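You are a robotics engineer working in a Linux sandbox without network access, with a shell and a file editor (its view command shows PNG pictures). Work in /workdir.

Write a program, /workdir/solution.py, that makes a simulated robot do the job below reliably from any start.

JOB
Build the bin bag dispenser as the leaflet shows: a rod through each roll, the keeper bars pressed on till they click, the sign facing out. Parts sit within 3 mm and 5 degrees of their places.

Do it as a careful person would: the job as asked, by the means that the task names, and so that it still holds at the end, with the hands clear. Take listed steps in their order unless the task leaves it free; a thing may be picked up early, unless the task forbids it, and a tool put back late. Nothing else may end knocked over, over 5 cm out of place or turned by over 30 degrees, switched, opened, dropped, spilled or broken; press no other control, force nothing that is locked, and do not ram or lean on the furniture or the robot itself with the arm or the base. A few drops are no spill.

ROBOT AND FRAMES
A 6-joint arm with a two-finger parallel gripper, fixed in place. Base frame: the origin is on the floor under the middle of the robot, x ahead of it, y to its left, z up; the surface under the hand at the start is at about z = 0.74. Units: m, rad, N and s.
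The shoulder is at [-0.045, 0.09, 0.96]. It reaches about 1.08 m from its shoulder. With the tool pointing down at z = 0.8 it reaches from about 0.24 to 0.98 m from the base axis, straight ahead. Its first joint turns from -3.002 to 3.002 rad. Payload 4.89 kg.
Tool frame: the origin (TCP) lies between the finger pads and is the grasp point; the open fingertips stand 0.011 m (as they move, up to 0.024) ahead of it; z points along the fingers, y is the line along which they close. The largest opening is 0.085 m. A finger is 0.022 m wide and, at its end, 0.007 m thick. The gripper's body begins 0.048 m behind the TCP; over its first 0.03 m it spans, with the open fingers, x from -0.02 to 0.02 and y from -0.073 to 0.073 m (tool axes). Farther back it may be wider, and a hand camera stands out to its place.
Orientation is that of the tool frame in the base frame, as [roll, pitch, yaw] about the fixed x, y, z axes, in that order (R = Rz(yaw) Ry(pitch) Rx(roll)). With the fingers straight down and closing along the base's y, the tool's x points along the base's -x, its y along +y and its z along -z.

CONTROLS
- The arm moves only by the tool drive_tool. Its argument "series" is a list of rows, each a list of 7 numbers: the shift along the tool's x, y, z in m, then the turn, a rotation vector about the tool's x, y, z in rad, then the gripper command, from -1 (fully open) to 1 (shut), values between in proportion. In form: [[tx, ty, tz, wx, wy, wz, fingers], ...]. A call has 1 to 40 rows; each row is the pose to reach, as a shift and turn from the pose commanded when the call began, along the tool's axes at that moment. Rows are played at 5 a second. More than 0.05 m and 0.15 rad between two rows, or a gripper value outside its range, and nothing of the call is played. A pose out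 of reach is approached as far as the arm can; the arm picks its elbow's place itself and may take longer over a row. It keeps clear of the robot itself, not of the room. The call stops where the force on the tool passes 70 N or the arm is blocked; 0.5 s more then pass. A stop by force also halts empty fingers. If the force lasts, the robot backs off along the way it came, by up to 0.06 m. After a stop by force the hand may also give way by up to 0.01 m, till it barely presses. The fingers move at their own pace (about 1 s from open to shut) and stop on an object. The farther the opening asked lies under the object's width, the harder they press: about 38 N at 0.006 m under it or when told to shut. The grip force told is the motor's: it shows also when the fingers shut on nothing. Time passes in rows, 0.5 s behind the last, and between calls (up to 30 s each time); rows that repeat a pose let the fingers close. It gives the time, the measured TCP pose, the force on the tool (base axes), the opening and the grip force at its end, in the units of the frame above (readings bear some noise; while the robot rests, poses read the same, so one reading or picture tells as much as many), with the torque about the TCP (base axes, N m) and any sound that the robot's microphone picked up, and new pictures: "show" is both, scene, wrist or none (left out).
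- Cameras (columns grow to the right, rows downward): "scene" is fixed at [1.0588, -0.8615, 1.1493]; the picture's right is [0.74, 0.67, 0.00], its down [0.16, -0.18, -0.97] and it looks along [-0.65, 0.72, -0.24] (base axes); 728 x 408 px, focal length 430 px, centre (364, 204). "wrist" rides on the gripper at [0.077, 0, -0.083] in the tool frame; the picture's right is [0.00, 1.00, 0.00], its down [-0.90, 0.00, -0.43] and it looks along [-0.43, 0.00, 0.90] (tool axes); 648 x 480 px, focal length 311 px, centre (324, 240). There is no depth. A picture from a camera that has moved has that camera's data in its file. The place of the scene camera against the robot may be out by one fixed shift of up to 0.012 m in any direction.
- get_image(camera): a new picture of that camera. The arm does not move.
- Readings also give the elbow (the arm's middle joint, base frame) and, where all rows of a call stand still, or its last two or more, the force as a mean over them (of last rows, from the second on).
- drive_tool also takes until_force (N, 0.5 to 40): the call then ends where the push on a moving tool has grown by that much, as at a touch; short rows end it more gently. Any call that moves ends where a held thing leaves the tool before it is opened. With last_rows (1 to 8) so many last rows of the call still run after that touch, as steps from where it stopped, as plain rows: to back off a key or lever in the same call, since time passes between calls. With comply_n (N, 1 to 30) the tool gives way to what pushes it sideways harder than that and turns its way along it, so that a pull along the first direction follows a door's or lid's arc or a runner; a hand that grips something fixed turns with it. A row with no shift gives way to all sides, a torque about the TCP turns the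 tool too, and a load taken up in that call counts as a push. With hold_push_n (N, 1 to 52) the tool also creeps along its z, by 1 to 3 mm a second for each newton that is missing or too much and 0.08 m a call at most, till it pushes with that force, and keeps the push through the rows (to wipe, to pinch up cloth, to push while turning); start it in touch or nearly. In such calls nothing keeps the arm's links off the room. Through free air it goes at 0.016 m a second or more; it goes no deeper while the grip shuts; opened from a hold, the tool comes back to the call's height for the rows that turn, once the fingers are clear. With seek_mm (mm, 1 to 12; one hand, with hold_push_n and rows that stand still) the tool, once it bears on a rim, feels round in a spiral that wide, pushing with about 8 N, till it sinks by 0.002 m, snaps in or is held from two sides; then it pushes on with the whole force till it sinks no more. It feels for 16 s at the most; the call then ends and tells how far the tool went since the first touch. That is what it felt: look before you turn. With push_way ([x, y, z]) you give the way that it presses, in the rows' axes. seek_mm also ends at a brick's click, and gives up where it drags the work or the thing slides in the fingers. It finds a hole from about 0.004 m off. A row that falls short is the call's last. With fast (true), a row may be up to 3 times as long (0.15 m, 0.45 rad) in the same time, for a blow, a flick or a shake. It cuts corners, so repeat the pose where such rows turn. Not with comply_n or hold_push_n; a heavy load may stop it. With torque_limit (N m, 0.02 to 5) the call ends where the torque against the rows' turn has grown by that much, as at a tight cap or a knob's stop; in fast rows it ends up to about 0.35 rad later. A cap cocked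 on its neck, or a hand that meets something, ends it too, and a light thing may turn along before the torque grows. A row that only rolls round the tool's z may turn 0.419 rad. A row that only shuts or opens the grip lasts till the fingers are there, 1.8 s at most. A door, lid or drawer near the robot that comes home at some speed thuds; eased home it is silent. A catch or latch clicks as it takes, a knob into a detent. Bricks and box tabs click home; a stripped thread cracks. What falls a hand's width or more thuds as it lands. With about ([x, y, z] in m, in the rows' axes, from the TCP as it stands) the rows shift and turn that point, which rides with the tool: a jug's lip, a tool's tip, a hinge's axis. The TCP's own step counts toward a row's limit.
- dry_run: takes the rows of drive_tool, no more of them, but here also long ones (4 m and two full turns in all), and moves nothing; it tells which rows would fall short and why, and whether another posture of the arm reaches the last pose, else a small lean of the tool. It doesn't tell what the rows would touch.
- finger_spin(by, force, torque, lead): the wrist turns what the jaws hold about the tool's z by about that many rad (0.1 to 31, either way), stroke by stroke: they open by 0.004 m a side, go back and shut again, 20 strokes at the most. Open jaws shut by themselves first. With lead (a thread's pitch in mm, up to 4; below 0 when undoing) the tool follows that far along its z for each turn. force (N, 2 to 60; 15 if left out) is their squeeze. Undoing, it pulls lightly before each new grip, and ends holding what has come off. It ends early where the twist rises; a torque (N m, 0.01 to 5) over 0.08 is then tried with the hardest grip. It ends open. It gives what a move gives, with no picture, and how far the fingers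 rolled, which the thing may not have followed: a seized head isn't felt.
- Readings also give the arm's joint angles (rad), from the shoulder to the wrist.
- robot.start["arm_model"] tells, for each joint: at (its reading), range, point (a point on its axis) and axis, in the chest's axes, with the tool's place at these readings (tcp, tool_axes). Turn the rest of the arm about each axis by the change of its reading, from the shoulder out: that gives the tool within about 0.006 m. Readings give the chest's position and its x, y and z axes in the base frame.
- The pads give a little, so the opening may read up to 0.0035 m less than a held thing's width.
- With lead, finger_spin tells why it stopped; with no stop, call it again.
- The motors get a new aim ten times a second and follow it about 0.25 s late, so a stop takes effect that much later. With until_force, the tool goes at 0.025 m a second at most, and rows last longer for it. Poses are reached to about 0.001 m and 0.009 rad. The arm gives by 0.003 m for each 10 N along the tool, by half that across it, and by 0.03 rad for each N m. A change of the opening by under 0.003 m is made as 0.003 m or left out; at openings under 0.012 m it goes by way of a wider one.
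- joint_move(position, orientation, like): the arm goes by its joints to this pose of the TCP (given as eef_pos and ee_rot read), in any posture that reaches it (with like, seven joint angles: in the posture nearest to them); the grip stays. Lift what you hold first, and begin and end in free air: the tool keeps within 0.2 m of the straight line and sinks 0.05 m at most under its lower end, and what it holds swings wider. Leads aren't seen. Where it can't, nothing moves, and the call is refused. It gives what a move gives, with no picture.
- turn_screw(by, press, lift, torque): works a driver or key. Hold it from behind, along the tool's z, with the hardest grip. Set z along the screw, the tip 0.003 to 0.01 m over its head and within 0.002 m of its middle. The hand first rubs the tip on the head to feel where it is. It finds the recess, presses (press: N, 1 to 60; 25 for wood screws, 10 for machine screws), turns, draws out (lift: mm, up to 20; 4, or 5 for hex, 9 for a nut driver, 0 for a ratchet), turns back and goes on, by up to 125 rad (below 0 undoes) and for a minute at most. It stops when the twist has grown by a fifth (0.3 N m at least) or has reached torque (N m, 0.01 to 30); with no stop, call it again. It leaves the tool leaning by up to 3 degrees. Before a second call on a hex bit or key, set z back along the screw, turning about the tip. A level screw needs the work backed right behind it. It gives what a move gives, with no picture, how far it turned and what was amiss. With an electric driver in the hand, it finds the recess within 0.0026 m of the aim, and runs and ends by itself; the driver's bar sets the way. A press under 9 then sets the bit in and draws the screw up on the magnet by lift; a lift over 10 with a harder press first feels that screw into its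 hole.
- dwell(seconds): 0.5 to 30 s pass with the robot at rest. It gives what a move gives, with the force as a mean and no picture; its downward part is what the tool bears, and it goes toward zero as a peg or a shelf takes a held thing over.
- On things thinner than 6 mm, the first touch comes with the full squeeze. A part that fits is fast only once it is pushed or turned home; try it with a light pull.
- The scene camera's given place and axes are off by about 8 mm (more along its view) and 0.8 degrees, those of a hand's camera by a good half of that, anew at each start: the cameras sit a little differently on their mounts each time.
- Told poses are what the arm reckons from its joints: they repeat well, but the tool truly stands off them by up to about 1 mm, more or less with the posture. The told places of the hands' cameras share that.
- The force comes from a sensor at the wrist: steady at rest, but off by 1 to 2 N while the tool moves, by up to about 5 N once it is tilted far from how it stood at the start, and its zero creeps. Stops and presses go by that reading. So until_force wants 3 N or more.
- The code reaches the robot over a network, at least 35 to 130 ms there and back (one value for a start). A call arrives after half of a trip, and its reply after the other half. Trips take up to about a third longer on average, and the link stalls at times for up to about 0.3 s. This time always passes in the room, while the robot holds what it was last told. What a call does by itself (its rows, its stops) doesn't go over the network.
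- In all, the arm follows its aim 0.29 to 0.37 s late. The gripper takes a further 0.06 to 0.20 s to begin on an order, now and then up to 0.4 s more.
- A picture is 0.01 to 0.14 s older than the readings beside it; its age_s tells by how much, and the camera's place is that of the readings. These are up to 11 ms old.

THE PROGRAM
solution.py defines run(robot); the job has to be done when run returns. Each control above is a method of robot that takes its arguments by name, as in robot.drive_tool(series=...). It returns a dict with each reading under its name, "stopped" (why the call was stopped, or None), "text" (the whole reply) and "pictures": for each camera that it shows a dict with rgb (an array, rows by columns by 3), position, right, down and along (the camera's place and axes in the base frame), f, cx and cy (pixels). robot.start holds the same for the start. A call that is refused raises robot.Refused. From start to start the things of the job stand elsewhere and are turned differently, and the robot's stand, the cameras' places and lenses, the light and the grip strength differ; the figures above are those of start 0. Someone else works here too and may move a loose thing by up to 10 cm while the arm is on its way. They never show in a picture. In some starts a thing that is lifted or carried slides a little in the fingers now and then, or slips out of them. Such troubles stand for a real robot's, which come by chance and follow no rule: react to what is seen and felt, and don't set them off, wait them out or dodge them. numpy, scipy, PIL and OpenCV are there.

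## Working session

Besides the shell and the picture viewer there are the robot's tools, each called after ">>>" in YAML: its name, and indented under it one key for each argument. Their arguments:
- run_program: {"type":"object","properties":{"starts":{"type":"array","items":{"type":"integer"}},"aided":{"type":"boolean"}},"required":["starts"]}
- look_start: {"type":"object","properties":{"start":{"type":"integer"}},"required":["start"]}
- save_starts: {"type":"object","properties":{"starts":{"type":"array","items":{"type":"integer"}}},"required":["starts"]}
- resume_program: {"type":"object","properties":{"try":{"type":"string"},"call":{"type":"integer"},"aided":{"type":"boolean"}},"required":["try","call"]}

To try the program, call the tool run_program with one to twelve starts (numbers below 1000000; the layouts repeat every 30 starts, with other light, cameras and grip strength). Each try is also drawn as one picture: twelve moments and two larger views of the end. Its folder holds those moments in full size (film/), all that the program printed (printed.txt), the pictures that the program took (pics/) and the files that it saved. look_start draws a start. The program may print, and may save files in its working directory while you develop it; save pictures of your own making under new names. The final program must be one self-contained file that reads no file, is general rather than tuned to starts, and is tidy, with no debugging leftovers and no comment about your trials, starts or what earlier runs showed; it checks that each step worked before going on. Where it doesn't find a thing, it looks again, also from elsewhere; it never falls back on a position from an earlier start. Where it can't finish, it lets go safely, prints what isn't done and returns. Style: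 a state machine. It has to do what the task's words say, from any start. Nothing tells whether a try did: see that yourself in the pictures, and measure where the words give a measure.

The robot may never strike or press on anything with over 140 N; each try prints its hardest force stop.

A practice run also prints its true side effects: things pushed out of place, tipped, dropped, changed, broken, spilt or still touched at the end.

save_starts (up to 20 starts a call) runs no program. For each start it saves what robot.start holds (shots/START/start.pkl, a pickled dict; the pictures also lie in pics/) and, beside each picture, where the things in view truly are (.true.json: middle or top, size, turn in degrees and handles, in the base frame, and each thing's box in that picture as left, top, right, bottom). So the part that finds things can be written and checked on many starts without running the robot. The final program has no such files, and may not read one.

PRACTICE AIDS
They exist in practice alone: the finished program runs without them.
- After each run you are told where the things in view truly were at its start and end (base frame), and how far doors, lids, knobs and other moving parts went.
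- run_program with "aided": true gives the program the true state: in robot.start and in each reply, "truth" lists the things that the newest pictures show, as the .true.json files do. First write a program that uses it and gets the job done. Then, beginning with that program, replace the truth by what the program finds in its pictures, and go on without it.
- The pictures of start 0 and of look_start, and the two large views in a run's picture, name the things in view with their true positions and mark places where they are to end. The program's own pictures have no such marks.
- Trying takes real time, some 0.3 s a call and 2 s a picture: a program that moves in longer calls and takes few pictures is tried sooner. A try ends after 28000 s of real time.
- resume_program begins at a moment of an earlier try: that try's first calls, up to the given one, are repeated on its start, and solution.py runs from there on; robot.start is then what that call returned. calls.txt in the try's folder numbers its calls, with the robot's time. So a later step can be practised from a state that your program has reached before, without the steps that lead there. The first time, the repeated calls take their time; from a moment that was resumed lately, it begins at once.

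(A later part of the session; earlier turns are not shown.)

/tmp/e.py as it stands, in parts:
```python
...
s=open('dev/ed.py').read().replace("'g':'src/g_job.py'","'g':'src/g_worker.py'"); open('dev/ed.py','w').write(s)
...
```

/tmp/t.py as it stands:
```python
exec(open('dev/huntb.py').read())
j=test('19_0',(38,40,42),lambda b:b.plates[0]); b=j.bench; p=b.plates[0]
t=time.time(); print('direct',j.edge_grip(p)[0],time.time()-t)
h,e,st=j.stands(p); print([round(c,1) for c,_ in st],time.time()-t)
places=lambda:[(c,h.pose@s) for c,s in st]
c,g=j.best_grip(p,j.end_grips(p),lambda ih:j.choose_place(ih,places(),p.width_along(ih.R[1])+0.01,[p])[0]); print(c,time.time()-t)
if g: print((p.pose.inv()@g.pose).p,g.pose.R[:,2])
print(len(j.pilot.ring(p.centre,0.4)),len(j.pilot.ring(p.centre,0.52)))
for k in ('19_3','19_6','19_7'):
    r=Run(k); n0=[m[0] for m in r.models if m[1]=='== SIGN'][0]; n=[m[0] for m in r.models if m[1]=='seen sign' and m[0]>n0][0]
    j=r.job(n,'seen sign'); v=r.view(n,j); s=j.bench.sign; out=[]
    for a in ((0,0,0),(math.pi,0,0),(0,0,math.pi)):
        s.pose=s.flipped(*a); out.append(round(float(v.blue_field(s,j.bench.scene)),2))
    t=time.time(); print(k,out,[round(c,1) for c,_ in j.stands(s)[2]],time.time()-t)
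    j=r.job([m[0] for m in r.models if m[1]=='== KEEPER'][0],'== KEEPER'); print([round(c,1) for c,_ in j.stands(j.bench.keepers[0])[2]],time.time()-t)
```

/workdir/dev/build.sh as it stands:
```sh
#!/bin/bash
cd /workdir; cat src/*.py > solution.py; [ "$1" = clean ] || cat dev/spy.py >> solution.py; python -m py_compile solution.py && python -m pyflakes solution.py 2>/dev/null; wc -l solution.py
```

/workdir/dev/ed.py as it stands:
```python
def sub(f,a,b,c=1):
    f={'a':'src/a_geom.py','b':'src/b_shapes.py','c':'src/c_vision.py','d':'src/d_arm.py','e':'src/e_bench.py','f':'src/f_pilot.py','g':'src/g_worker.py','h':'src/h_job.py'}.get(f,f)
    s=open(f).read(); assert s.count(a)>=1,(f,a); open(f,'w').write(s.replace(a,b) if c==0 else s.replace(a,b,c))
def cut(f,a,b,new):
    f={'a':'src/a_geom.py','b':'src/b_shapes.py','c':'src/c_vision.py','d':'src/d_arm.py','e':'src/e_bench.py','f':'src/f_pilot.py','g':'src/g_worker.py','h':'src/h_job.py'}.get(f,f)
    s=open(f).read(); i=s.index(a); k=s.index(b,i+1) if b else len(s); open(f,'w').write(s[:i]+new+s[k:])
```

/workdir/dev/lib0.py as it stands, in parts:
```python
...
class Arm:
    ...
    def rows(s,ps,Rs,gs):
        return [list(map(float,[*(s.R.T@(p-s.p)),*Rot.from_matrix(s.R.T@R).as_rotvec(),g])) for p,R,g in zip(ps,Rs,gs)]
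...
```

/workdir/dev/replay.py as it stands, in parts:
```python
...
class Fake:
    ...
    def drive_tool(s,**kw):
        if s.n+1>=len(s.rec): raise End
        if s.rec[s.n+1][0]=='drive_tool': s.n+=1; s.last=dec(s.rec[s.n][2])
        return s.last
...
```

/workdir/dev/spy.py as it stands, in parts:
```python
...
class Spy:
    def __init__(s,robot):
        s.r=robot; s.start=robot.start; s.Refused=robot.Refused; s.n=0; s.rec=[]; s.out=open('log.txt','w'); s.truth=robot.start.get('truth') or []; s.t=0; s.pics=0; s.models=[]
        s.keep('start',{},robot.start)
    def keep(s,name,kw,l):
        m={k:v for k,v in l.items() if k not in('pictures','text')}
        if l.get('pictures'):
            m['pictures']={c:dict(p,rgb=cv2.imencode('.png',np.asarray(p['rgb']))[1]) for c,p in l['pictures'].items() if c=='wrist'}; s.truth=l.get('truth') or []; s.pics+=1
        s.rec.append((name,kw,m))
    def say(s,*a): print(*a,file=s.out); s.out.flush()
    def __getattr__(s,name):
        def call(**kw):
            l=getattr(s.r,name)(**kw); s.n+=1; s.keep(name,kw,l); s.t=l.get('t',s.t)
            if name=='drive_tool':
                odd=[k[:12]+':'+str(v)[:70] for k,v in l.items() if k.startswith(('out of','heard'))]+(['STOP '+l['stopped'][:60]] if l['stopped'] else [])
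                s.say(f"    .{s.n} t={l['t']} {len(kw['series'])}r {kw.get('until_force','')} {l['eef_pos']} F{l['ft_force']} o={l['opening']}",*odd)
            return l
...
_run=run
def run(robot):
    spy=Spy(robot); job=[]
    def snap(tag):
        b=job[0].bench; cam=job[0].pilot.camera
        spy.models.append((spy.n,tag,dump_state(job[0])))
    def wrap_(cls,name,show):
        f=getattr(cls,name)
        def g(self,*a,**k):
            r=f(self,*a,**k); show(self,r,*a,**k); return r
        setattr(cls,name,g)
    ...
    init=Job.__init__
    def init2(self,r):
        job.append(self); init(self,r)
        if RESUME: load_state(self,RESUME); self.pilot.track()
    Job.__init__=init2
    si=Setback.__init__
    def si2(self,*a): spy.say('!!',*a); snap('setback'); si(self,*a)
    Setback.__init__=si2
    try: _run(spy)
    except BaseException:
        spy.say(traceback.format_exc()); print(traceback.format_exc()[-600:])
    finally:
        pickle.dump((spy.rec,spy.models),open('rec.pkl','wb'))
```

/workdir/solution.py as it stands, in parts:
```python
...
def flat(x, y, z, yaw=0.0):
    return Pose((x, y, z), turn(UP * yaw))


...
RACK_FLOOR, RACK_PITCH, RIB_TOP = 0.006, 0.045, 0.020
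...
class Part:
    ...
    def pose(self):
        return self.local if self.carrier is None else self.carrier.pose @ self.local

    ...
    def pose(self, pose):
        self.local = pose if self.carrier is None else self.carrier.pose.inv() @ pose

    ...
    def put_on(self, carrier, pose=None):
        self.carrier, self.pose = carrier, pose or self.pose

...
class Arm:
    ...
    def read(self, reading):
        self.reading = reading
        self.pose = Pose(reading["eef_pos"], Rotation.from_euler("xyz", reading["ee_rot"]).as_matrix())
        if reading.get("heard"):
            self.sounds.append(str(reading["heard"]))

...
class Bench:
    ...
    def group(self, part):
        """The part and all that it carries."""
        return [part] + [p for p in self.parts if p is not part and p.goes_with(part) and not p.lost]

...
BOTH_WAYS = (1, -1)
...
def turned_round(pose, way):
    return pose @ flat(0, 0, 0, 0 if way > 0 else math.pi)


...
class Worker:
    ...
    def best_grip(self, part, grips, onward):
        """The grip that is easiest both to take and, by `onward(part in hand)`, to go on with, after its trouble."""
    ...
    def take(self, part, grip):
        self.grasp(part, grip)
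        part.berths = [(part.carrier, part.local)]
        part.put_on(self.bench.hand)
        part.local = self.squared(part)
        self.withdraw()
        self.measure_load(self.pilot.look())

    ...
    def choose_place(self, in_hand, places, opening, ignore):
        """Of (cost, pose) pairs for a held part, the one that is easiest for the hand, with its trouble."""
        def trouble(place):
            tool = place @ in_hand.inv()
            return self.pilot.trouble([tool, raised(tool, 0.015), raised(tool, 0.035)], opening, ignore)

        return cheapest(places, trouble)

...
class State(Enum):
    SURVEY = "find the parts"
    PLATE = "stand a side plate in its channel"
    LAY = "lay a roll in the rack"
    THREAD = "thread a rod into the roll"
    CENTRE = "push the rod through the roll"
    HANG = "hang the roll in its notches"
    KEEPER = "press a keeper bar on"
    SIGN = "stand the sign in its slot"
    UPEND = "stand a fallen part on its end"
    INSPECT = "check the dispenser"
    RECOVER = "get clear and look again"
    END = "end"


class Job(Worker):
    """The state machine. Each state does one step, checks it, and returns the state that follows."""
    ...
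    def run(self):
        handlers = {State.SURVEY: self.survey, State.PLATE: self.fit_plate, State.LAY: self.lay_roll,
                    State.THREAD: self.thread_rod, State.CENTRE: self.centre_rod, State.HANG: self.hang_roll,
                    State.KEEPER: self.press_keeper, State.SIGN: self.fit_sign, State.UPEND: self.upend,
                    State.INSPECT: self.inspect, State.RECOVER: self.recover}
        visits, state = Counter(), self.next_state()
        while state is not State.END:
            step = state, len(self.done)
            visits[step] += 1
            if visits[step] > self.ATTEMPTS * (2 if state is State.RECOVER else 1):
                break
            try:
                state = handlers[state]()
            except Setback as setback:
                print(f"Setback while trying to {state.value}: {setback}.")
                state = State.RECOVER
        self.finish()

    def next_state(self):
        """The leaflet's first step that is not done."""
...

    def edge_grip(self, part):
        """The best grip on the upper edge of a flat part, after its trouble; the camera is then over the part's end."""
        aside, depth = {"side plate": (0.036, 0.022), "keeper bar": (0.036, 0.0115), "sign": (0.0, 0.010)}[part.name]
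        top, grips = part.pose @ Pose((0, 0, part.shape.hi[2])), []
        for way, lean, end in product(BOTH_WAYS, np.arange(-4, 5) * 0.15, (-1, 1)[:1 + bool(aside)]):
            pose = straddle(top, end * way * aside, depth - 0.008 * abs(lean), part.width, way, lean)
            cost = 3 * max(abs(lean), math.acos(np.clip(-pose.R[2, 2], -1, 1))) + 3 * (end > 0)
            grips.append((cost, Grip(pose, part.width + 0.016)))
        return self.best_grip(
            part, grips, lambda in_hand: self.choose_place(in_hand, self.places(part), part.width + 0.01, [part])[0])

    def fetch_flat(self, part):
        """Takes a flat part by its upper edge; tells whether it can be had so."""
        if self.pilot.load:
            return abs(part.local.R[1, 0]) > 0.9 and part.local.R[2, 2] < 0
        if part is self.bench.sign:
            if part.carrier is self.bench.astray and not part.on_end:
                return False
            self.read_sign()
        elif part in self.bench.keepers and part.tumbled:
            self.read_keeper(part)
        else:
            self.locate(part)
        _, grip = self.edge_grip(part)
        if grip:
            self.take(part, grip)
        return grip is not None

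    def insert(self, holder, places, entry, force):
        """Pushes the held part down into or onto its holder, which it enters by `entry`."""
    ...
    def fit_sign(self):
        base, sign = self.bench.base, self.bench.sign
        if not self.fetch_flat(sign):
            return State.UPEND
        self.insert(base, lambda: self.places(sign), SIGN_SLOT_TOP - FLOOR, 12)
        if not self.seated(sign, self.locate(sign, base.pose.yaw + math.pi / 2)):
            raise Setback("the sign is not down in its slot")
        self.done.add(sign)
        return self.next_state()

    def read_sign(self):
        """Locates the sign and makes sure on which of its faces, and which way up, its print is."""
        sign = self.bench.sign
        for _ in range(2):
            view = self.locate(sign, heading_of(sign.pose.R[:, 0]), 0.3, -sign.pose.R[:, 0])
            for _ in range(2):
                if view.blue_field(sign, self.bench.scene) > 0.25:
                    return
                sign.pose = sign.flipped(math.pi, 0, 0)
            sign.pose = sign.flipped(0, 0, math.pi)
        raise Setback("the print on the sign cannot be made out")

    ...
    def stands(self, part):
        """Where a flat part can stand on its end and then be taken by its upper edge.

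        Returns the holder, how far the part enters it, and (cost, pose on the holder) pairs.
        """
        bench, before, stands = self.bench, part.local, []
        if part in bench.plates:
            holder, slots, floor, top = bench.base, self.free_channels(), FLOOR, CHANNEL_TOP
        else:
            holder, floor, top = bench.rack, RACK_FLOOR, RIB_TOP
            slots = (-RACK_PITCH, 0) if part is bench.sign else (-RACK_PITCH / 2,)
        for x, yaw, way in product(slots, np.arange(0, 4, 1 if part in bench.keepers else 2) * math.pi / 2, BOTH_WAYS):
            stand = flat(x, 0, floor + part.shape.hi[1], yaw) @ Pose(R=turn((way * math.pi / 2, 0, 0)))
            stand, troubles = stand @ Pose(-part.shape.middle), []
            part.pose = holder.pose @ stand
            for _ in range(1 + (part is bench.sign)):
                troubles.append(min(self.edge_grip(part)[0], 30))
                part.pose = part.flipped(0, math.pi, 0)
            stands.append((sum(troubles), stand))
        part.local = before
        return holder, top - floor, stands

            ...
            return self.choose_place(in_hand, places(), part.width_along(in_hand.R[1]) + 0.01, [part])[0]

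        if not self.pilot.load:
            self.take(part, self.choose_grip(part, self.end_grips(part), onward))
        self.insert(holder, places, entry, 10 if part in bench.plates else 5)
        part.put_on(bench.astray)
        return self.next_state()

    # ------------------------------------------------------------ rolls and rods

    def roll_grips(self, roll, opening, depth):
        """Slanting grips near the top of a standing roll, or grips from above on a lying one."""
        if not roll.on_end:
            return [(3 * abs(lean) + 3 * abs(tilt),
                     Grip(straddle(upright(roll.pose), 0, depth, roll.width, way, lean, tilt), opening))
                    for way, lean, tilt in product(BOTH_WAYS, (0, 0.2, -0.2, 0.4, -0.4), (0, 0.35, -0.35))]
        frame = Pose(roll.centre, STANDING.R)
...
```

```bash
cd /workdir && sed -i 's/f\[1\])/0.3 if p.threaded else 0.7)/' dev/huntb.py && python /tmp/t.py
```

```text
19_0 side plate True heap [ 1.9 -0.1  0.7] [ 0.95 -0.    0.32] 4.7s | plate 0.00/0.09 e118 | base -0.13/0.40 e106 | plate 0.00/0.08 e118 | heap 0.83/0.72 e7 | heap 0.93/0.69 e4 | heap 0.93/0.83 e2
direct inf 0.025502681732177734
[2.9, 2.9, 2.9, 2.9, 2.9, 2.9, 2.9, 2.9] 0.14567017555236816
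11.532858697103034 0.5748896598815918
[ 0.02002419 -0.04594106  0.033     ] [ 0.27337398  0.55677795 -0.78438828]
4 4
19_3 [0.26, -0.33, 0.0] [60, 60, 60, 60, 60, 60, 60, 60] 0.7699506282806396
[np.float64(3.7), 30, np.float64(3.7), np.float64(3.9), 30, np.float64(3.7), np.float64(3.9), np.float64(3.7)] 1.481921911239624
19_6 [0.27, -0.37, 0.0] [np.float64(24.9), np.float64(25.3), np.float64(24.9), np.float64(25.3), np.float64(18.7), np.float64(19.1), np.float64(18.7), np.float64(19.1)] 1.5194356441497803
[np.float64(3.7), np.float64(3.7), np.float64(3.7), np.float64(3.7), np.float64(3.7), np.float64(3.7), np.float64(3.7), np.float64(3.7)] 2.508086681365967
19_7 [0.19, -0.29, 0.0] [60, 60, 60, 60, 60, 60, 60, 60] 0.912513017654419
[np.float64(3.7), np.float64(3.7), np.float64(3.7), np.float64(3.7), np.float64(3.7), np.float64(3.7), np.float64(3.7), np.float64(3.7)] 1.6792573928833008
```

```bash
cd /workdir && python - <<'E'
exec(open('dev/ed.py').read())
sub('h','self.bench.scene) > 0.25','self.bench.scene) > 0.08')
sub('h','''    def edge_grip(self, part):
        """The best grip on the upper edge of a flat part, after its trouble; the camera is then over the part's end."""''','''    def edge_grip(self, part, places):
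        """The least trouble with which a flat part goes from its upper edge to one of the places, and that grip."""''')
sub('h','''        return self.best_grip(
            part, grips, lambda in_hand: self.choose_place(in_hand, self.places(part), part.width + 0.01, [part])[0])''','''        return self.best_grip(part, grips, lambda in_hand: self.choose_place(in_hand, places, part.width + 0.01, [part])[0])''')
sub('h','''            if part.carrier is self.bench.astray and not part.on_end:
''','''            if abs(part.pose.R[2, 0]) > 0.4:
''')
sub('h','_, grip = self.edge_grip(part)','_, grip = self.edge_grip(part, self.places(part))')
sub('h','''        if not self.fetch_flat(sign):
            return State.UPEND''','''        if not self.fetch_flat(sign):
            return State.SHELVE if sign.on_end and not self.pilot.load else State.UPEND''')
sub('h','''    INSPECT = ''','''    SHELVE = "put the sign back in the rack"
    INSPECT = ''')
sub('h','''                    State.INSPECT: self.inspect,''','''                    State.SHELVE: self.shelve, State.INSPECT: self.inspect,''')
sub('h','''        bench, before, stands = self.bench, part.local, []
''','''        bench, before, stands = self.bench, part.local, []
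        onward = self.shelves() if part is bench.sign else self.places(part)
''')
sub('h','min(self.edge_grip(part)[0], 30)','min(self.edge_grip(part, onward)[0], 30)')
sub('h','''    # ------------------------------------------------------------ rolls and rods''','''    def shelves(self):
        return [(0, turned_round(self.bench.rack.pose @ flat(x, 0, RACK_FLOOR), way))
                for x, way in product((-RACK_PITCH, 0), BOTH_WAYS)]

    def shelve(self):
        """Turns the sign from its end onto its lower edge, as its slot has no room for a hand that leans."""
        bench, sign = self.bench, self.bench.sign
        _, grip = self.edge_grip(sign, self.shelves())
        if grip is None:
            return State.UPEND
        self.take(sign, grip)
        self.insert(bench.rack, self.shelves, RIB_TOP - RACK_FLOOR, 5)
        sign.put_on(bench.astray)
        return self.next_state()

    # ------------------------------------------------------------ rolls and rods''')
# ---- drop injector for practice
sub('dev/spy.py','''        def call(**kw):
''','''        def call(**kw):
            if name=='drive_tool' and s.drop(kw): return s.dropped
''')
sub('dev/spy.py','''    def say(s,*a):''','''    def drop(s,kw):
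        j=s.job[0] if s.job else None; p=j and j.pilot.load; rows=kw['series']
        if not p or not DROPS or len(rows)<9 or 'until_force' in kw: return False
        key=p.name.split()[-1]+('+rod' if len(j.bench.group(p))>1 else '')
        if s.plan is None:
            s.rng=np.random.default_rng(int(abs(s.start['eef_pos'][0])*1e4)+DROPS[0]); s.plan=list(DROPS[1])
        if key not in s.plan: return False
        s.plan.remove(key); k=int(s.rng.integers(max(2,len(rows)//6),len(rows)-1))
        l=s.r.drive_tool(series=rows[:k]); s.n+=1; s.keep('drive_tool',dict(series=rows[:k]),l)
        for g in (1-2*(l['opening']+0.012)/0.085,1):
            kw2=dict(series=[[0,0,0,0,0,0,float(max(g,-1))]]); l=s.r.drive_tool(**kw2); s.n+=1; s.keep('drive_tool',kw2,l)
        s.say(f"    .{s.n} DROP {key} row {k}/{len(rows)} {l['eef_pos']} o={l['opening']}"); s.dropped=dict(l,stopped='dropped'); return True
    def say(s,*a):''')
sub('dev/spy.py','s.models=[]\n','s.models=[]; s.job=[]; s.plan=None\n')
sub('dev/spy.py','spy=Spy(robot); job=[]','spy=Spy(robot); job=spy.job')
sub('dev/spy.py','''    try: _run(spy)''','''    if ONLY:
        fo=Job.first_open
        Job.first_open=lambda j,parts: fo(j,[p for p in parts if ONLY(j,p)])
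    try: _run(spy)''')
open('dev/spy.py','a').write("DROPS=None; ONLY=None\n")
open('dev/build.sh','w').write('''#!/bin/bash
cd /workdir; cat src/*.py > solution.py; [ "$1" = clean ] || { cat dev/spy.py >> solution.py; echo "$1" >> solution.py; }; python -m py_compile solution.py && python -m pyflakes solution.py 2>/dev/null; wc -l solution.py
''')
E
sed -i 's/j.edge_grip(p)\[0\]/j.edge_grip(p,j.places(p))[0]/' /tmp/t.py; python /tmp/t.py | sed 's/np.float64//g' | tail -6
dev/build.sh "DROPS=(1,['plate','bar','sign']); ONLY=lambda j,p: p not in j.bench.rolls"; rm -rf /tmp/src_020; cp -r src /tmp/src_020
```

```text
19_3 [0.26, -0.33, 0.0] [32.9, 32.9, 32.9, 32.9, 32.9, 32.9, 32.9, 32.9] 0.4979286193847656
[(3.7), 30, (3.7), (3.9), 30, (3.7), (3.9), (3.7)] 1.2326114177703857
19_6 [0.27, -0.37, 0.0] [5.8, 5.8, 5.8, 5.8, 5.8, 5.8, 5.8, 5.8] 0.7604618072509766
[(3.7), (3.7), (3.7), (3.7), (3.7), (3.7), (3.7), (3.7)] 1.815093994140625
19_7 [0.19, -0.29, 0.0] [32.9, 32.9, 32.9, 32.9, 32.9, 32.9, 32.9, 32.9] 0.34276366233825684
[(3.7), (3.7), (3.7), (3.7), (3.7), (3.7), (3.7), (3.7)] 1.091965913772583
2327 solution.py
```

```bash
cd /workdir; ls; wc -l src/*.py; tail -5 solution.py; cat dev/build.sh; cat dev/spy.py
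```

```text
__pycache__
dev
pics
runs
shots
solution.py
src
start0
v
    94 src/a_geom.py
   295 src/b_shapes.py
   522 src/c_vision.py
   163 src/d_arm.py
   198 src/e_bench.py
   164 src/f_pilot.py
   228 src/g_worker.py
   564 src/h_job.py
  2228 total
        spy.say(traceback.format_exc()); print(traceback.format_exc()[-600:])
    finally:
        pickle.dump((spy.rec,spy.models),open('rec.pkl','wb'))
DROPS=None; ONLY=None
DROPS=(1,['plate','bar','sign']); ONLY=lambda j,p: p not in j.bench.rolls
#!/bin/bash
cd /workdir; cat src/*.py > solution.py; [ "$1" = clean ] || { cat dev/spy.py >> solution.py; echo "$1" >> solution.py; }; python -m py_compile solution.py && python -m pyflakes solution.py 2>/dev/null; wc -l solution.py


# ================================================================ development spy (not part of the program)
import pickle, sys, time, traceback
_NAMES={'base':'dispenser base','leaflet':'dispenser leaflet','sign':'colour sign','blue roll':'blue bag roll','green roll':'green bag roll','black roll':'black bag roll'}
class Spy:
    def __init__(s,robot):
        s.r=robot; s.start=robot.start; s.Refused=robot.Refused; s.n=0; s.rec=[]; s.out=open('log.txt','w'); s.truth=robot.start.get('truth') or []; s.t=0; s.pics=0; s.models=[]; s.job=[]; s.plan=None
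        s.keep('start',{},robot.start)
    def keep(s,name,kw,l):
        m={k:v for k,v in l.items() if k not in('pictures','text')}
        if l.get('pictures'):
            m['pictures']={c:dict(p,rgb=cv2.imencode('.png',np.asarray(p['rgb']))[1]) for c,p in l['pictures'].items() if c=='wrist'}; s.truth=l.get('truth') or []; s.pics+=1
        s.rec.append((name,kw,m))
    def drop(s,kw):
        j=s.job[0] if s.job else None; p=j and j.pilot.load; rows=kw['series']
        if not p or not DROPS or len(rows)<9 or 'until_force' in kw: return False
        key=p.name.split()[-1]+('+rod' if len(j.bench.group(p))>1 else '')
        if s.plan is None:
            s.rng=np.random.default_rng(int(abs(s.start['eef_pos'][0])*1e4)+DROPS[0]); s.plan=list(DROPS[1])
        if key not in s.plan: return False
        s.plan.remove(key); k=int(s.rng.integers(max(2,len(rows)//6),len(rows)-1))
        l=s.r.drive_tool(series=rows[:k]); s.n+=1; s.keep('drive_tool',dict(series=rows[:k]),l)
        for g in (1-2*(l['opening']+0.012)/0.085,1):
            kw2=dict(series=[[0,0,0,0,0,0,float(max(g,-1))]]); l=s.r.drive_tool(**kw2); s.n+=1; s.keep('drive_tool',kw2,l)
        s.say(f"    .{s.n} DROP {key} row {k}/{len(rows)} {l['eef_pos']} o={l['opening']}"); s.dropped=dict(l,stopped='dropped'); return True
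    def say(s,*a): print(*a,file=s.out); s.out.flush()
    def __getattr__(s,name):
        def call(**kw):
            if name=='drive_tool' and s.drop(kw): return s.dropped
            l=getattr(s.r,name)(**kw); s.n+=1; s.keep(name,kw,l); s.t=l.get('t',s.t)
            if name=='drive_tool':
                odd=[k[:12]+':'+str(v)[:70] for k,v in l.items() if k.startswith(('out of','heard'))]+(['STOP '+l['stopped'][:60]] if l['stopped'] else [])
                s.say(f"    .{s.n} t={l['t']} {len(kw['series'])}r {kw.get('until_force','')} {l['eef_pos']} F{l['ft_force']} o={l['opening']}",*odd)
            return l
        return call
    def error(s,part):
        ts=[t for t in s.truth if t['name']==_NAMES.get(part.name,part.name)]
        if not ts: return ''
        c=part.pose@(0,0.0965,0.1325) if part.name=='leaflet' else part.centre
        t=min(ts,key=lambda t:np.linalg.norm(c-t['centre']))
        return 'err %s tilt %s'%((part.pose.R.T@(c-t['centre'])*1000).round(1).tolist(),t['tilt'])
def dump_state(j):
    b=j.bench; cam=j.pilot.camera; al=[b.table,b.hand]+b.parts+[b.astray]
    return dict(parts=[(p.local.p.tolist(),p.local.R.tolist(),al.index(p.carrier) if p.carrier else None,p.lost) for p in al],tumbled=[p.tumbled for p in al],
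        cam=(cam.error.p.tolist(),cam.error.R.tolist(),None if cam.grey is None else cam.grey.tolist(),cam.mask_margin),done=[al.index(p) for p in j.done],surveyed=j.surveyed,berths=[[(al.index(c),q.p.tolist(),q.R.tolist()) for c,q in p.berths] for p in al],asked=j.arm.asked)
def load_state(j,s):
    b=j.bench; cam=j.pilot.camera; al=[b.table,b.hand]+b.parts+[b.astray]
    for p,(q,R,c,lost) in zip(al,s['parts']): p.local=Pose(q,R); p.carrier=None if c is None else al[c]; p.lost=lost
    for p,bs in zip(al,s.get('berths',[])): p.berths=[(al[c],Pose(q,R)) for c,q,R in bs]
    for p,t in zip(al,s.get('tumbled',[])): p.tumbled=t
    cam.error=Pose(*s['cam'][:2]); cam.grey=np.float32(s['cam'][2]); cam.mask_margin=s['cam'][3]; j.done={al[i] for i in s['done']}; j.surveyed=s['surveyed']; j.arm.asked=s['asked']
RESUME=None
_run=run
def run(robot):
    spy=Spy(robot); job=spy.job
    def snap(tag):
        b=job[0].bench; cam=job[0].pilot.camera
        spy.models.append((spy.n,tag,dump_state(job[0])))
    def wrap_(cls,name,show):
        f=getattr(cls,name)
        def g(self,*a,**k):
            r=f(self,*a,**k); show(self,r,*a,**k); return r
        setattr(cls,name,g)
    def ev(b,views,p): return '%d/%d/%d'%tuple(100*np.array(evidence(views,b.scene,p))[:3])
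    def on_borne(b,r,views,p): spy.say(f'  seen#{spy.n}',p.name,bool(r),ev(b,views,p),spy.error(p)); snap('seen '+p.name)
    def on_one(b,r,v,p): spy.say(f'  one#{spy.n}',p.name,bool(r),np.round(evidence([v],b.scene,*b.group(p)),2).tolist(),spy.error(p)); snap('one '+p.name)
    def on_find(b,r,views,p,*a,**k): spy.say(f'  find#{spy.n}',p.name,r,ev(b,views,p) if r else '',p.centre.round(3)); snap('find '+p.name)
    def on_cal(b,r,views,*a,**k): c=views[0].camera.error; spy.say('  cal',(c.p*1000).round(1),(rotvec_of(c.R)*1000).round(1),b.table.pose.p[2].round(4)); snap('cal')
    wrap_(Bench,'borne_out',on_borne); wrap_(Bench,'confirm_as_one',on_one); wrap_(Bench,'find',on_find); wrap_(Bench,'calibrate',on_cal)
    wrap_(Bench,'find_again',lambda b,r,v,p,*a: (spy.say(f'  fallen#{spy.n}',p.name,r,p.carrier.name,p.centre.round(3),p.pose.R[2].round(2),spy.error(p)),snap('fallen')))
    wrap_(View,'blue_field',lambda v,r,*a: spy.say('  blue %.2f'%r)); wrap_(View,'groove',lambda v,r,*a: r and spy.say('  groove %.2f'%r))
    wrap_(View,'glint_shift',lambda v,r,p,*a: (spy.say(f'  glint#{spy.n}',None if r is None else round(r*1000,1),'at %.1f'%(p.local.p[1]*1000),spy.error(p)),snap('rod')))
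    wrap_(Job,'choose_grip',lambda j,r,p,*a: spy.say('  grip',p.name,(p.pose.inv()@r.pose).p.round(3),r.pose.R[:,2].round(2),'cpu %.0f'%time.process_time()))
    wrap_(Job,'pushed_along',lambda j,r,*a: spy.say('  pushed',r))
    wrap_(Bench,'gone',lambda b,r,v: r and spy.say('  gone',[p.name for p in r]))
    wrap_(Job,'next_state',lambda j,r: (spy.say('==',r.name,spy.n,'t',spy.t,'cpu %.0f'%time.process_time()),snap('== '+r.name)))
    wrap_(Job,'seated',lambda j,r,p,v: (spy.say('  seated',r,'%d/%d/%d'%tuple(100*np.array(evidence([v],j.bench.scene,p,slack=2.0))[:3]),spy.error(p)),snap('seated')))
    def on_load(j,r,v):
        p=j.pilot.load; spy.say(f'  load#{spy.n}',p.name,ev(j.bench,[v],p),(p.local@p.shape.middle*1000).round(1).tolist(),'pitch %.1f'%math.degrees(math.asin(p.local.R[2,1])),'slope %.1f'%math.degrees(math.asin(p.pose.R[2,1])),spy.error(p)); snap('load')
    wrap_(Job,'measure_load',on_load)
    init=Job.__init__
    def init2(self,r):
        job.append(self); init(self,r)
        if RESUME: load_state(self,RESUME); self.pilot.track()
    Job.__init__=init2
    si=Setback.__init__
    def si2(self,*a): spy.say('!!',*a); snap('setback'); si(self,*a)
    Setback.__init__=si2
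    if ONLY:
        fo=Job.first_open
        Job.first_open=lambda j,parts: fo(j,[p for p in parts if ONLY(j,p)])
    try: _run(spy)
    except BaseException:
        spy.say(traceback.format_exc()); print(traceback.format_exc()[-600:])
    finally:
        pickle.dump((spy.rec,spy.models),open('rec.pkl','wb'))
DROPS=None; ONLY=None
```

```bash
cd /workdir; cat src/a_geom.py src/b_shapes.py
```

```text
import math
from collections import Counter, namedtuple
from enum import Enum
from functools import cached_property, lru_cache
from itertools import product

import cv2
import numpy as np
from scipy.ndimage import binary_dilation, distance_transform_edt, gaussian_filter1d
from scipy.spatial.transform import Rotation

UP = np.array([0.0, 0.0, 1.0])
EYE = np.eye(3)


# ---------------------------------------------------------------- geometry

def vec(*values):
    return np.array(values, float)


def unit(v):
    return np.asarray(v, float) / np.linalg.norm(v)


def level(heading):
    return vec(math.cos(heading), math.sin(heading), 0.0)


def heading_of(v):
    return math.atan2(v[1], v[0])


def wrap(angle):
    return (angle + math.pi) % (2 * math.pi) - math.pi


def turn(rotvec):
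    return cv2.Rodrigues(np.asarray(rotvec, float))[0]


def rotvec_of(R):
    return Rotation.from_matrix(R).as_rotvec()


class Pose:
    """A rigid transform; `a @ b` chains two of them (keeping the axes square) or maps points."""

    def __init__(self, p=(0, 0, 0), R=EYE):
        self.p, self.R = np.array(p, float), np.array(R, float)

    def __matmul__(self, other):
        if isinstance(other, Pose):
            R = self.R @ other.R
            return Pose(self.p + self.R @ other.p, R @ (1.5 * EYE - 0.5 * R.T @ R))
        return np.asarray(other, float) @ self.R.T + self.p

    def inv(self):
        return Pose(-self.R.T @ self.p, self.R.T)

    def moved(self, shift):
        return Pose(self.p + shift, self.R)

    def at_height(self, z):
        return Pose((self.p[0], self.p[1], z), self.R)

    @property
    def yaw(self):
        return heading_of(self.R[:, 0])


def flat(x, y, z, yaw=0.0):
    return Pose((x, y, z), turn(UP * yaw))


def upright(pose, up=UP):
    """The pose turned about its y axis till its z axis is as near to `up` as can be."""
    y = pose.R[:, 1]
    x = unit(np.cross(y, up))
    return Pose(pose.p, np.column_stack([x, y, np.cross(x, y)]))


def hand_axes(heading, lean=0.0):
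    """Tool axes with the fingers down, leaning towards `heading`, the camera behind them."""
    ahead = level(heading)
    z = ahead * math.sin(lean) - UP * math.cos(lean)
    x = -ahead * math.cos(lean) - UP * math.sin(lean)
    return np.column_stack([x, np.cross(z, x), z])


def tips_ahead(opening):
    """How far the fingertips stand ahead of the TCP at this opening."""
    return math.sqrt(0.0575 ** 2 - (opening / 2 - 0.0057) ** 2) - 0.033


# ---------------------------------------------------------------- what the parts look like

NOTHING, PALE, SLATE, WOOD, ORANGE, STEEL, WHITE, BLUE, GREEN, BLACK, BORE, BOARD, PRINT = range(13)

# Typical colour of each paint, with the table's grey at 1.
COLOURS = np.array([[1.0, 1.0, 1.0], [1.0, 1.0, 1.0], [0.42, 0.48, 0.55], [0.80, 0.55, 0.28],
                    [1.30, 0.62, 0.28], [1.05, 1.05, 1.05], [1.35, 1.35, 1.30], [0.20, 0.50, 1.00],
                    [0.32, 0.78, 0.30], [0.16, 0.16, 0.17], [0.15, 0.09, 0.05], [1.45, 1.45, 1.42],
                    [1.0, 1.0, 1.0]])

# The bands (from, to, softness) of lightness, redness and blueness in which each paint shows.
GREY = (-0.12, 0.14, 0.08), (-0.22, 0.15, 0.1)
BANDS = {WHITE: ((0.7, 9, 0.2), *GREY),
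         BOARD: ((1.12, 9, 0.2), *GREY),
         STEEL: ((-1, 9, 0.1), *GREY),
         SLATE: ((0.04, 0.78, 0.1), (-0.4, 0.03, 0.08), (-0.05, 0.38, 0.08)),
         WOOD: ((0.08, 1.3, 0.05), (0.17, 0.6, 0.08), (-1.2, -0.22, 0.1)),
         ORANGE: ((0.25, 9, 0.1), (0.52, 9, 0.14), (-9, -0.2, 0.1)),
         BLUE: ((-1, 9, 0.1), (-9, -0.2, 0.1), (0.32, 9, 0.12)),
         GREEN: ((-1, 9, 0.1), (-9, -0.25, 0.1), (-9, -0.2, 0.1)),
         BLACK: ((-1, 0.5, 0.15), (-0.15, 0.18, 0.1), (-0.2, 0.2, 0.1)),
         BORE: ((-1, 0.45, 0.15), (-0.1, 9, 0.1))}
PLAIN_SLATE = (0.04, 1.1, 0.1), (-0.25, -0.035, 0.03), (0.0, 0.2, 0.04)

# How far the edges of each paint are told by tint alone, and not by lightness.
BY_TINT = np.array([{WOOD: 0.6, ORANGE: 0.95}.get(paint, 0.3) for paint in range(len(COLOURS))])

TABLE_Z = 0.74
FLOOR = 0.008            # thickness of the base
CHANNEL_X = 0.095        # the side plates stand this far from the base's middle
CHANNEL_TOP = 0.024
SIGN_SLOT_Y = -0.124
SIGN_SLOT_TOP = 0.018
PLATE_H = 0.066
NOTCH_PITCH = 0.072
NOTCH_FLOOR = 0.042
SIGN_H = 0.036
KEEPER_H = 0.0165
KEEPER_SKIRT = 0.008     # how far a keeper bar sinks over its plate
ROD_R, ROD_HALF = 0.006, 0.118
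ROLL_R, ROLL_HALF, BORE_R = 0.0256, 0.082, 0.0105
RACK_FLOOR, RACK_PITCH, RIB_TOP = 0.006, 0.045, 0.020
CRADLE_Z = 0.0418        # height of the axis of a roll that lies between two ribs of the rack
REST_PITCH, REST_ROD_Z = 0.040, 0.020
ROD_Z = FLOOR + NOTCH_FLOOR + ROD_R
ROLL_SAG = BORE_R - ROD_R


class Solid:
    """A convex outline (anticlockwise, in the two axes after `axis`) drawn out along `axis`, and scaled at its ends."""

    def __init__(self, outline, axis, lo, hi, paint, scales=(1, 1)):
        low, high = (np.roll(np.column_stack([np.full(len(outline), float(end)), np.multiply(outline, scale)]), axis, 1)
                     for end, scale in zip((lo, hi), scales))
        normals, along = np.cross(np.roll(low, -1, axis=0) - low, high - low), EYE[axis]
        normals /= np.linalg.norm(normals, axis=1, keepdims=True)
        self.paint = paint
        self.corners = np.vstack([low, high])
        self.normals = np.vstack([normals, along, -along])
        self.offsets = np.r_[(normals * low).sum(1), hi, -lo]
        self.edges = []
        for i, normal in enumerate(normals):
            j = (i + 1) % len(normals)
            self.edges += [(low[i], low[j], normal, -along), (high[i], high[j], normal, along),
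                           (low[i], high[i], normals[i - 1], normal)]

    def entry(self, origin, rays):
        """Distance along each ray at which it enters (infinite where it misses), and the normal there."""
        rate = rays @ self.normals.T
        rate[np.abs(rate) < 1e-12] = 1e-12
        t = (self.offsets - origin @ self.normals.T) / rate
        entries = np.where(rate < 0, t, -np.inf)
        enter, leave = entries.max(1), np.where(rate > 0, t, np.inf).min(1)
        return np.where((enter < leave) & (enter > 0), enter, np.inf), self.normals[entries.argmax(1)]

    def gap(self, points):
        return (points @ self.normals.T - self.offsets).max(1)


def box(x, y, z, paint):
    (x0, x1), (y0, y1) = sorted(x), sorted(y)
    return Solid([(x0, y0), (x1, y0), (x1, y1), (x0, y1)], 2, *z, paint)


def barrel(radius, lo, hi, paint, sides, axis=1, scales=(1, 1)):
    angles = 2 * np.pi * (np.arange(sides) + 0.5) / sides
    return Solid(radius * np.column_stack([np.cos(angles), np.sin(angles)]), axis, lo, hi, paint, scales)


def chamfered(radius, half, length, end_radius, paint, sides):
    scale = end_radius / radius
    return [barrel(radius, *span(half - length), paint, sides),
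            barrel(radius, -half, length - half, paint, sides, scales=(scale, 1)),
            barrel(radius, half - length, half, paint, sides, scales=(1, scale))]


def span(half, middle=0.0):
    return middle - half, middle + half


class Shape:
    """Solids, with sample points along their edges. Long parts lie along their y axis."""

    def __init__(self, solids):
        self.solids = solids
        self.corners = np.vstack([s.corners for s in solids])
        self.lo, self.hi = self.corners.min(0), self.corners.max(0)
        self.middle, self.half = (self.lo + self.hi) / 2, (self.hi - self.lo) / 2
        self.radius = np.linalg.norm(self.corners - self.middle, axis=1).max()
        rows = []
        for solid in solids:
            for a, b, face1, face2 in solid.edges:
                length = np.linalg.norm(b - a)
                if length < 0.0017:
                    continue
                count = 1 if length < 0.0035 else max(3, int(length / (0.003 if length < 0.04 else 0.006)))
                trim = min(0.0012 / length, 0.3)
                for s in trim + (1 - 2 * trim) * (np.arange(count) + 0.5) / count:
                    rows.append(np.r_[a + s * (b - a), (b - a) / length, face1, face2, solid.paint])
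        rows = np.array(rows)
        self.points, self.tangents, self.face1, self.face2 = (rows[:, i:i + 3] for i in (0, 3, 6, 9))
        self.paints = rows[:, 12].astype(int)
        self.probes = np.vstack([self.corners, self.points, [s.corners.mean(0) for s in solids]])

    def gap(self, points, limit):
        """How near the points come to this shape, as far as that is under `limit`."""
        points = points[((points > self.lo - limit) & (points < self.hi + limit)).all(1)]
        return min(limit, *(s.gap(points).min() for s in self.solids)) if len(points) else limit


def base_shape():
    solids = [box(span(0.112), span(0.124, -0.010), (0, FLOOR), PALE),
              box(span(0.0795), span(0.0063, SIGN_SLOT_Y), (FLOOR, SIGN_SLOT_TOP), SLATE)]
    solids += [box(span(0.0083, x), span(0.1094), (FLOOR, CHANNEL_TOP), SLATE) for x in span(CHANNEL_X)]
    return Shape(solids)


def plate_shape():
    half, foot, bevel, notch = 0.105, 0.002, 0.003, 0.0065
    body = [(foot - half, 0), (half - foot, 0), (half, foot), (half, NOTCH_FLOOR), (-half, NOTCH_FLOOR), (-half, foot)]
    cuts = [-half] + [y + s * notch for y in (-NOTCH_PITCH, 0, NOTCH_PITCH) for s in (-1, 1)] + [half]
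    widths = [bevel] + [0.004] * 6 + [bevel]
    teeth = [[(a, NOTCH_FLOOR), (b, NOTCH_FLOOR), (b, PLATE_H - bevel), (b - wb, PLATE_H), (a + wa, PLATE_H),
              (a, PLATE_H - bevel)] for a, b, wa, wb in zip(cuts[::2], cuts[1::2], widths[::2], widths[1::2])]
    return Shape([Solid(outline, 0, *span(0.003), SLATE) for outline in [body] + teeth])


def sign_shape():
    """The print is on the side towards -x, with its blue field towards -y."""
    return Shape([box(span(0.002), span(0.075), (0, SIGN_H), WHITE),
                  box((-0.00205, -0.002), span(0.0725), (0.002, SIGN_H - 0.002), PRINT)])


def rack_shape():
    solids = [box(span(0.063), span(0.085), (0, RACK_FLOOR), WOOD)]
    for x, slot in ((-RACK_PITCH, 0.0034), (0.0, 0.0034), (RACK_PITCH, 0.0024)):
        solids += [box((x + s * slot, x + s * (slot + 0.006)), span(0.06), (RACK_FLOOR, RIB_TOP), WOOD)
                   for s in (-1, 1)]
    return Shape(solids)


def rest_shape():
    solids = [box((0.05 * s, 0.06 * s), span(0.06), (0, 0.006), WOOD) for s in (-1, 1)]
    for y in span(0.066):
        solids.append(box(span(0.06), span(0.006, y), (0, REST_ROD_Z - ROD_R), WOOD))
        solids += [box((a * s, b * s), span(0.006, y), (REST_ROD_Z - ROD_R, 0.022), WOOD)
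                   for a, b in ((0.007, 0.033), (0.047, 0.06)) for s in (-1, 1)]
    return Shape(solids)


def roll_shape(paint):
    return Shape(chamfered(ROLL_R, ROLL_HALF, 0.001, ROLL_R - 0.001, paint, 28) +
                 [barrel(0.0124, *span(ROLL_HALF + 1e-4), WOOD, 20), barrel(BORE_R, *span(ROLL_HALF + 2e-4), BORE, 20)])


def rod_shape():
    return Shape(chamfered(ROD_R + 0.0001, ROD_HALF, 0.003, 0.0046, STEEL, 14))


def keeper_shape():
    return Shape([box(span(0.008), span(0.1095), (0, KEEPER_H), ORANGE)])


def leaflet_shape():
    """A board on a stand; its lower edge runs along x, and it leans back along y."""
    return Shape([Solid([(0, 0.002), (0.003, 0), (0.155, 0.263), (0.152, 0.265)], 0, *span(0.21), BOARD),
                  Solid([(0.01, 0), (0.15, 0), (0.15, 0.245)], 0, *span(0.15), PRINT)])


@lru_cache(None)
def hand_shape(millimetres):
    """Fingers, links, body and camera in the tool frame, at an opening of so many millimetres."""
    tip, inner = tips_ahead(millimetres / 1000), millimetres / 2000
    finger = [(inner, tip), (inner, tip - 0.057), (inner + 0.031, tip - 0.057), (inner + 0.031, tip - 0.047),
              (inner + 0.008, tip)]
    links = [(0.008, -0.095), (0.07, -0.095), (max(0.058, inner + 0.031), -0.065), (inner + 0.031, tip - 0.047),
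             (inner + 0.004, tip - 0.04), (0.007, -0.075)]
    solids = []
    for outline, half in ((finger, 0.0115), (links, 0.02)):
        solids.append(Solid(outline, 0, *span(half), PRINT))
        solids.append(Solid([(-y, z) for y, z in reversed(outline)], 0, *span(half), PRINT))
    solids.append(box(span(0.02), span(0.03), (-0.078, -0.05), PRINT))
    solids.append(barrel(0.042, -0.24, -0.078, PRINT, 12, axis=2))
    solids.append(box((0.04, 0.102), span(0.022), (-0.122, -0.082), PRINT))
    return Shape(solids)


def pads_shape(opening):
    """The dark rubber of the two pads in the tool frame, and the fingers behind it."""
    tip, inner = tips_ahead(opening), opening / 2 + 0.0002
    outline = [(tip - 0.034, -0.011), (tip - 0.004, -0.011), (tip, -0.006), (tip, 0.005), (tip - 0.004, 0.011),
               (tip - 0.034, 0.011)]
    solids = []
    for s in (-1, 1):
        solids += [Solid(outline, 1, *sorted((s * inner, s * (inner + 0.002))), BLACK),
                   Solid(outline, 1, *sorted((s * (inner + 0.002), s * (inner + 0.007))), PRINT),
                   box(span(0.02), (s * (inner - 0.01), s * (inner + 0.01)), (-0.06, tip - 0.034), PRINT)]
    return Shape(solids)


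class Part:
    """A thing whose pose is kept relative to the thing that carries it.

    `width` is what the fingers span when they take it the usual way. When it is lost, its `berths` (where it last
    stood and where it was to go, each a carrier and a pose on it) and its `home` are the first places to look in.
    """

    def __init__(self, name, shape, carrier=None, local=Pose(), width=0.0):
        self.name, self.shape, self.width = name, shape, width
        self.carrier, self.local = carrier, local
        self.round = shape is not None and len(shape.solids[0].corners) > 20
        self.lost, self.tumbled = False, False
        self.home, self.berths = (carrier, local), []

    @property
    def pose(self):
        return self.local if self.carrier is None else self.carrier.pose @ self.local

    @pose.setter
    def pose(self, pose):
        self.local = pose if self.carrier is None else self.carrier.pose.inv() @ pose

    @property
    def centre(self):
        return self.pose @ self.shape.middle

    @property
    def known(self):
        return not self.lost and (self.carrier is None or self.carrier.known)

    @property
    def threaded(self):
        return self.round and self.carrier.round

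    @property
    def on_end(self):
        return abs(self.pose.R[2, 1]) > 0.7

    def flipped(self, *rotvec):
        """The pose after a turn about its own middle and axes."""
        return self.pose @ Pose(self.shape.middle, turn(rotvec)) @ Pose(-self.shape.middle)

    def width_along(self, way):
        """How thick it is along this one of its own directions."""
        return self.width if self.round else 2 * self.shape.half[np.abs(way).argmax()]

    def put_on(self, carrier, pose=None):
        self.carrier, self.pose = carrier, pose or self.pose

    def goes_with(self, other):
        return self is other or (self.carrier is not None and self.carrier.goes_with(other))

    def gap(self, other, limit):
        """How near two parts come, as far as that is under `limit`."""
        there = other.pose.inv() @ self.pose
        if np.linalg.norm(there @ self.shape.middle - other.shape.middle) > self.shape.radius + other.shape.radius + limit:
            return limit
        return min(other.shape.gap(there @ self.shape.probes, limit), self.shape.gap(there.inv() @ other.shape.probes, limit))


def cast(parts, origin, rays):
    """Distance to, paint of and normal of what each ray meets first."""
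    depth, paint, facing = np.full(len(rays), np.inf), np.full(len(rays), NOTHING), np.zeros((len(rays), 3))
    origin = np.broadcast_to(origin, rays.shape)
    for part in parts:
        pose = part.pose
        start, way = pose.inv() @ origin, rays @ pose.R
        near = np.flatnonzero(np.linalg.norm(np.cross(part.shape.middle - start, way), axis=1) < part.shape.radius)
        for solid in part.shape.solids if len(near) else ():
            t, normal = solid.entry(start[near], way[near])
            first = t < depth[near]
            hit = near[first]
            depth[hit], paint[hit], facing[hit] = t[first], solid.paint, normal[first] @ pose.R.T
    return depth, paint, facing
```

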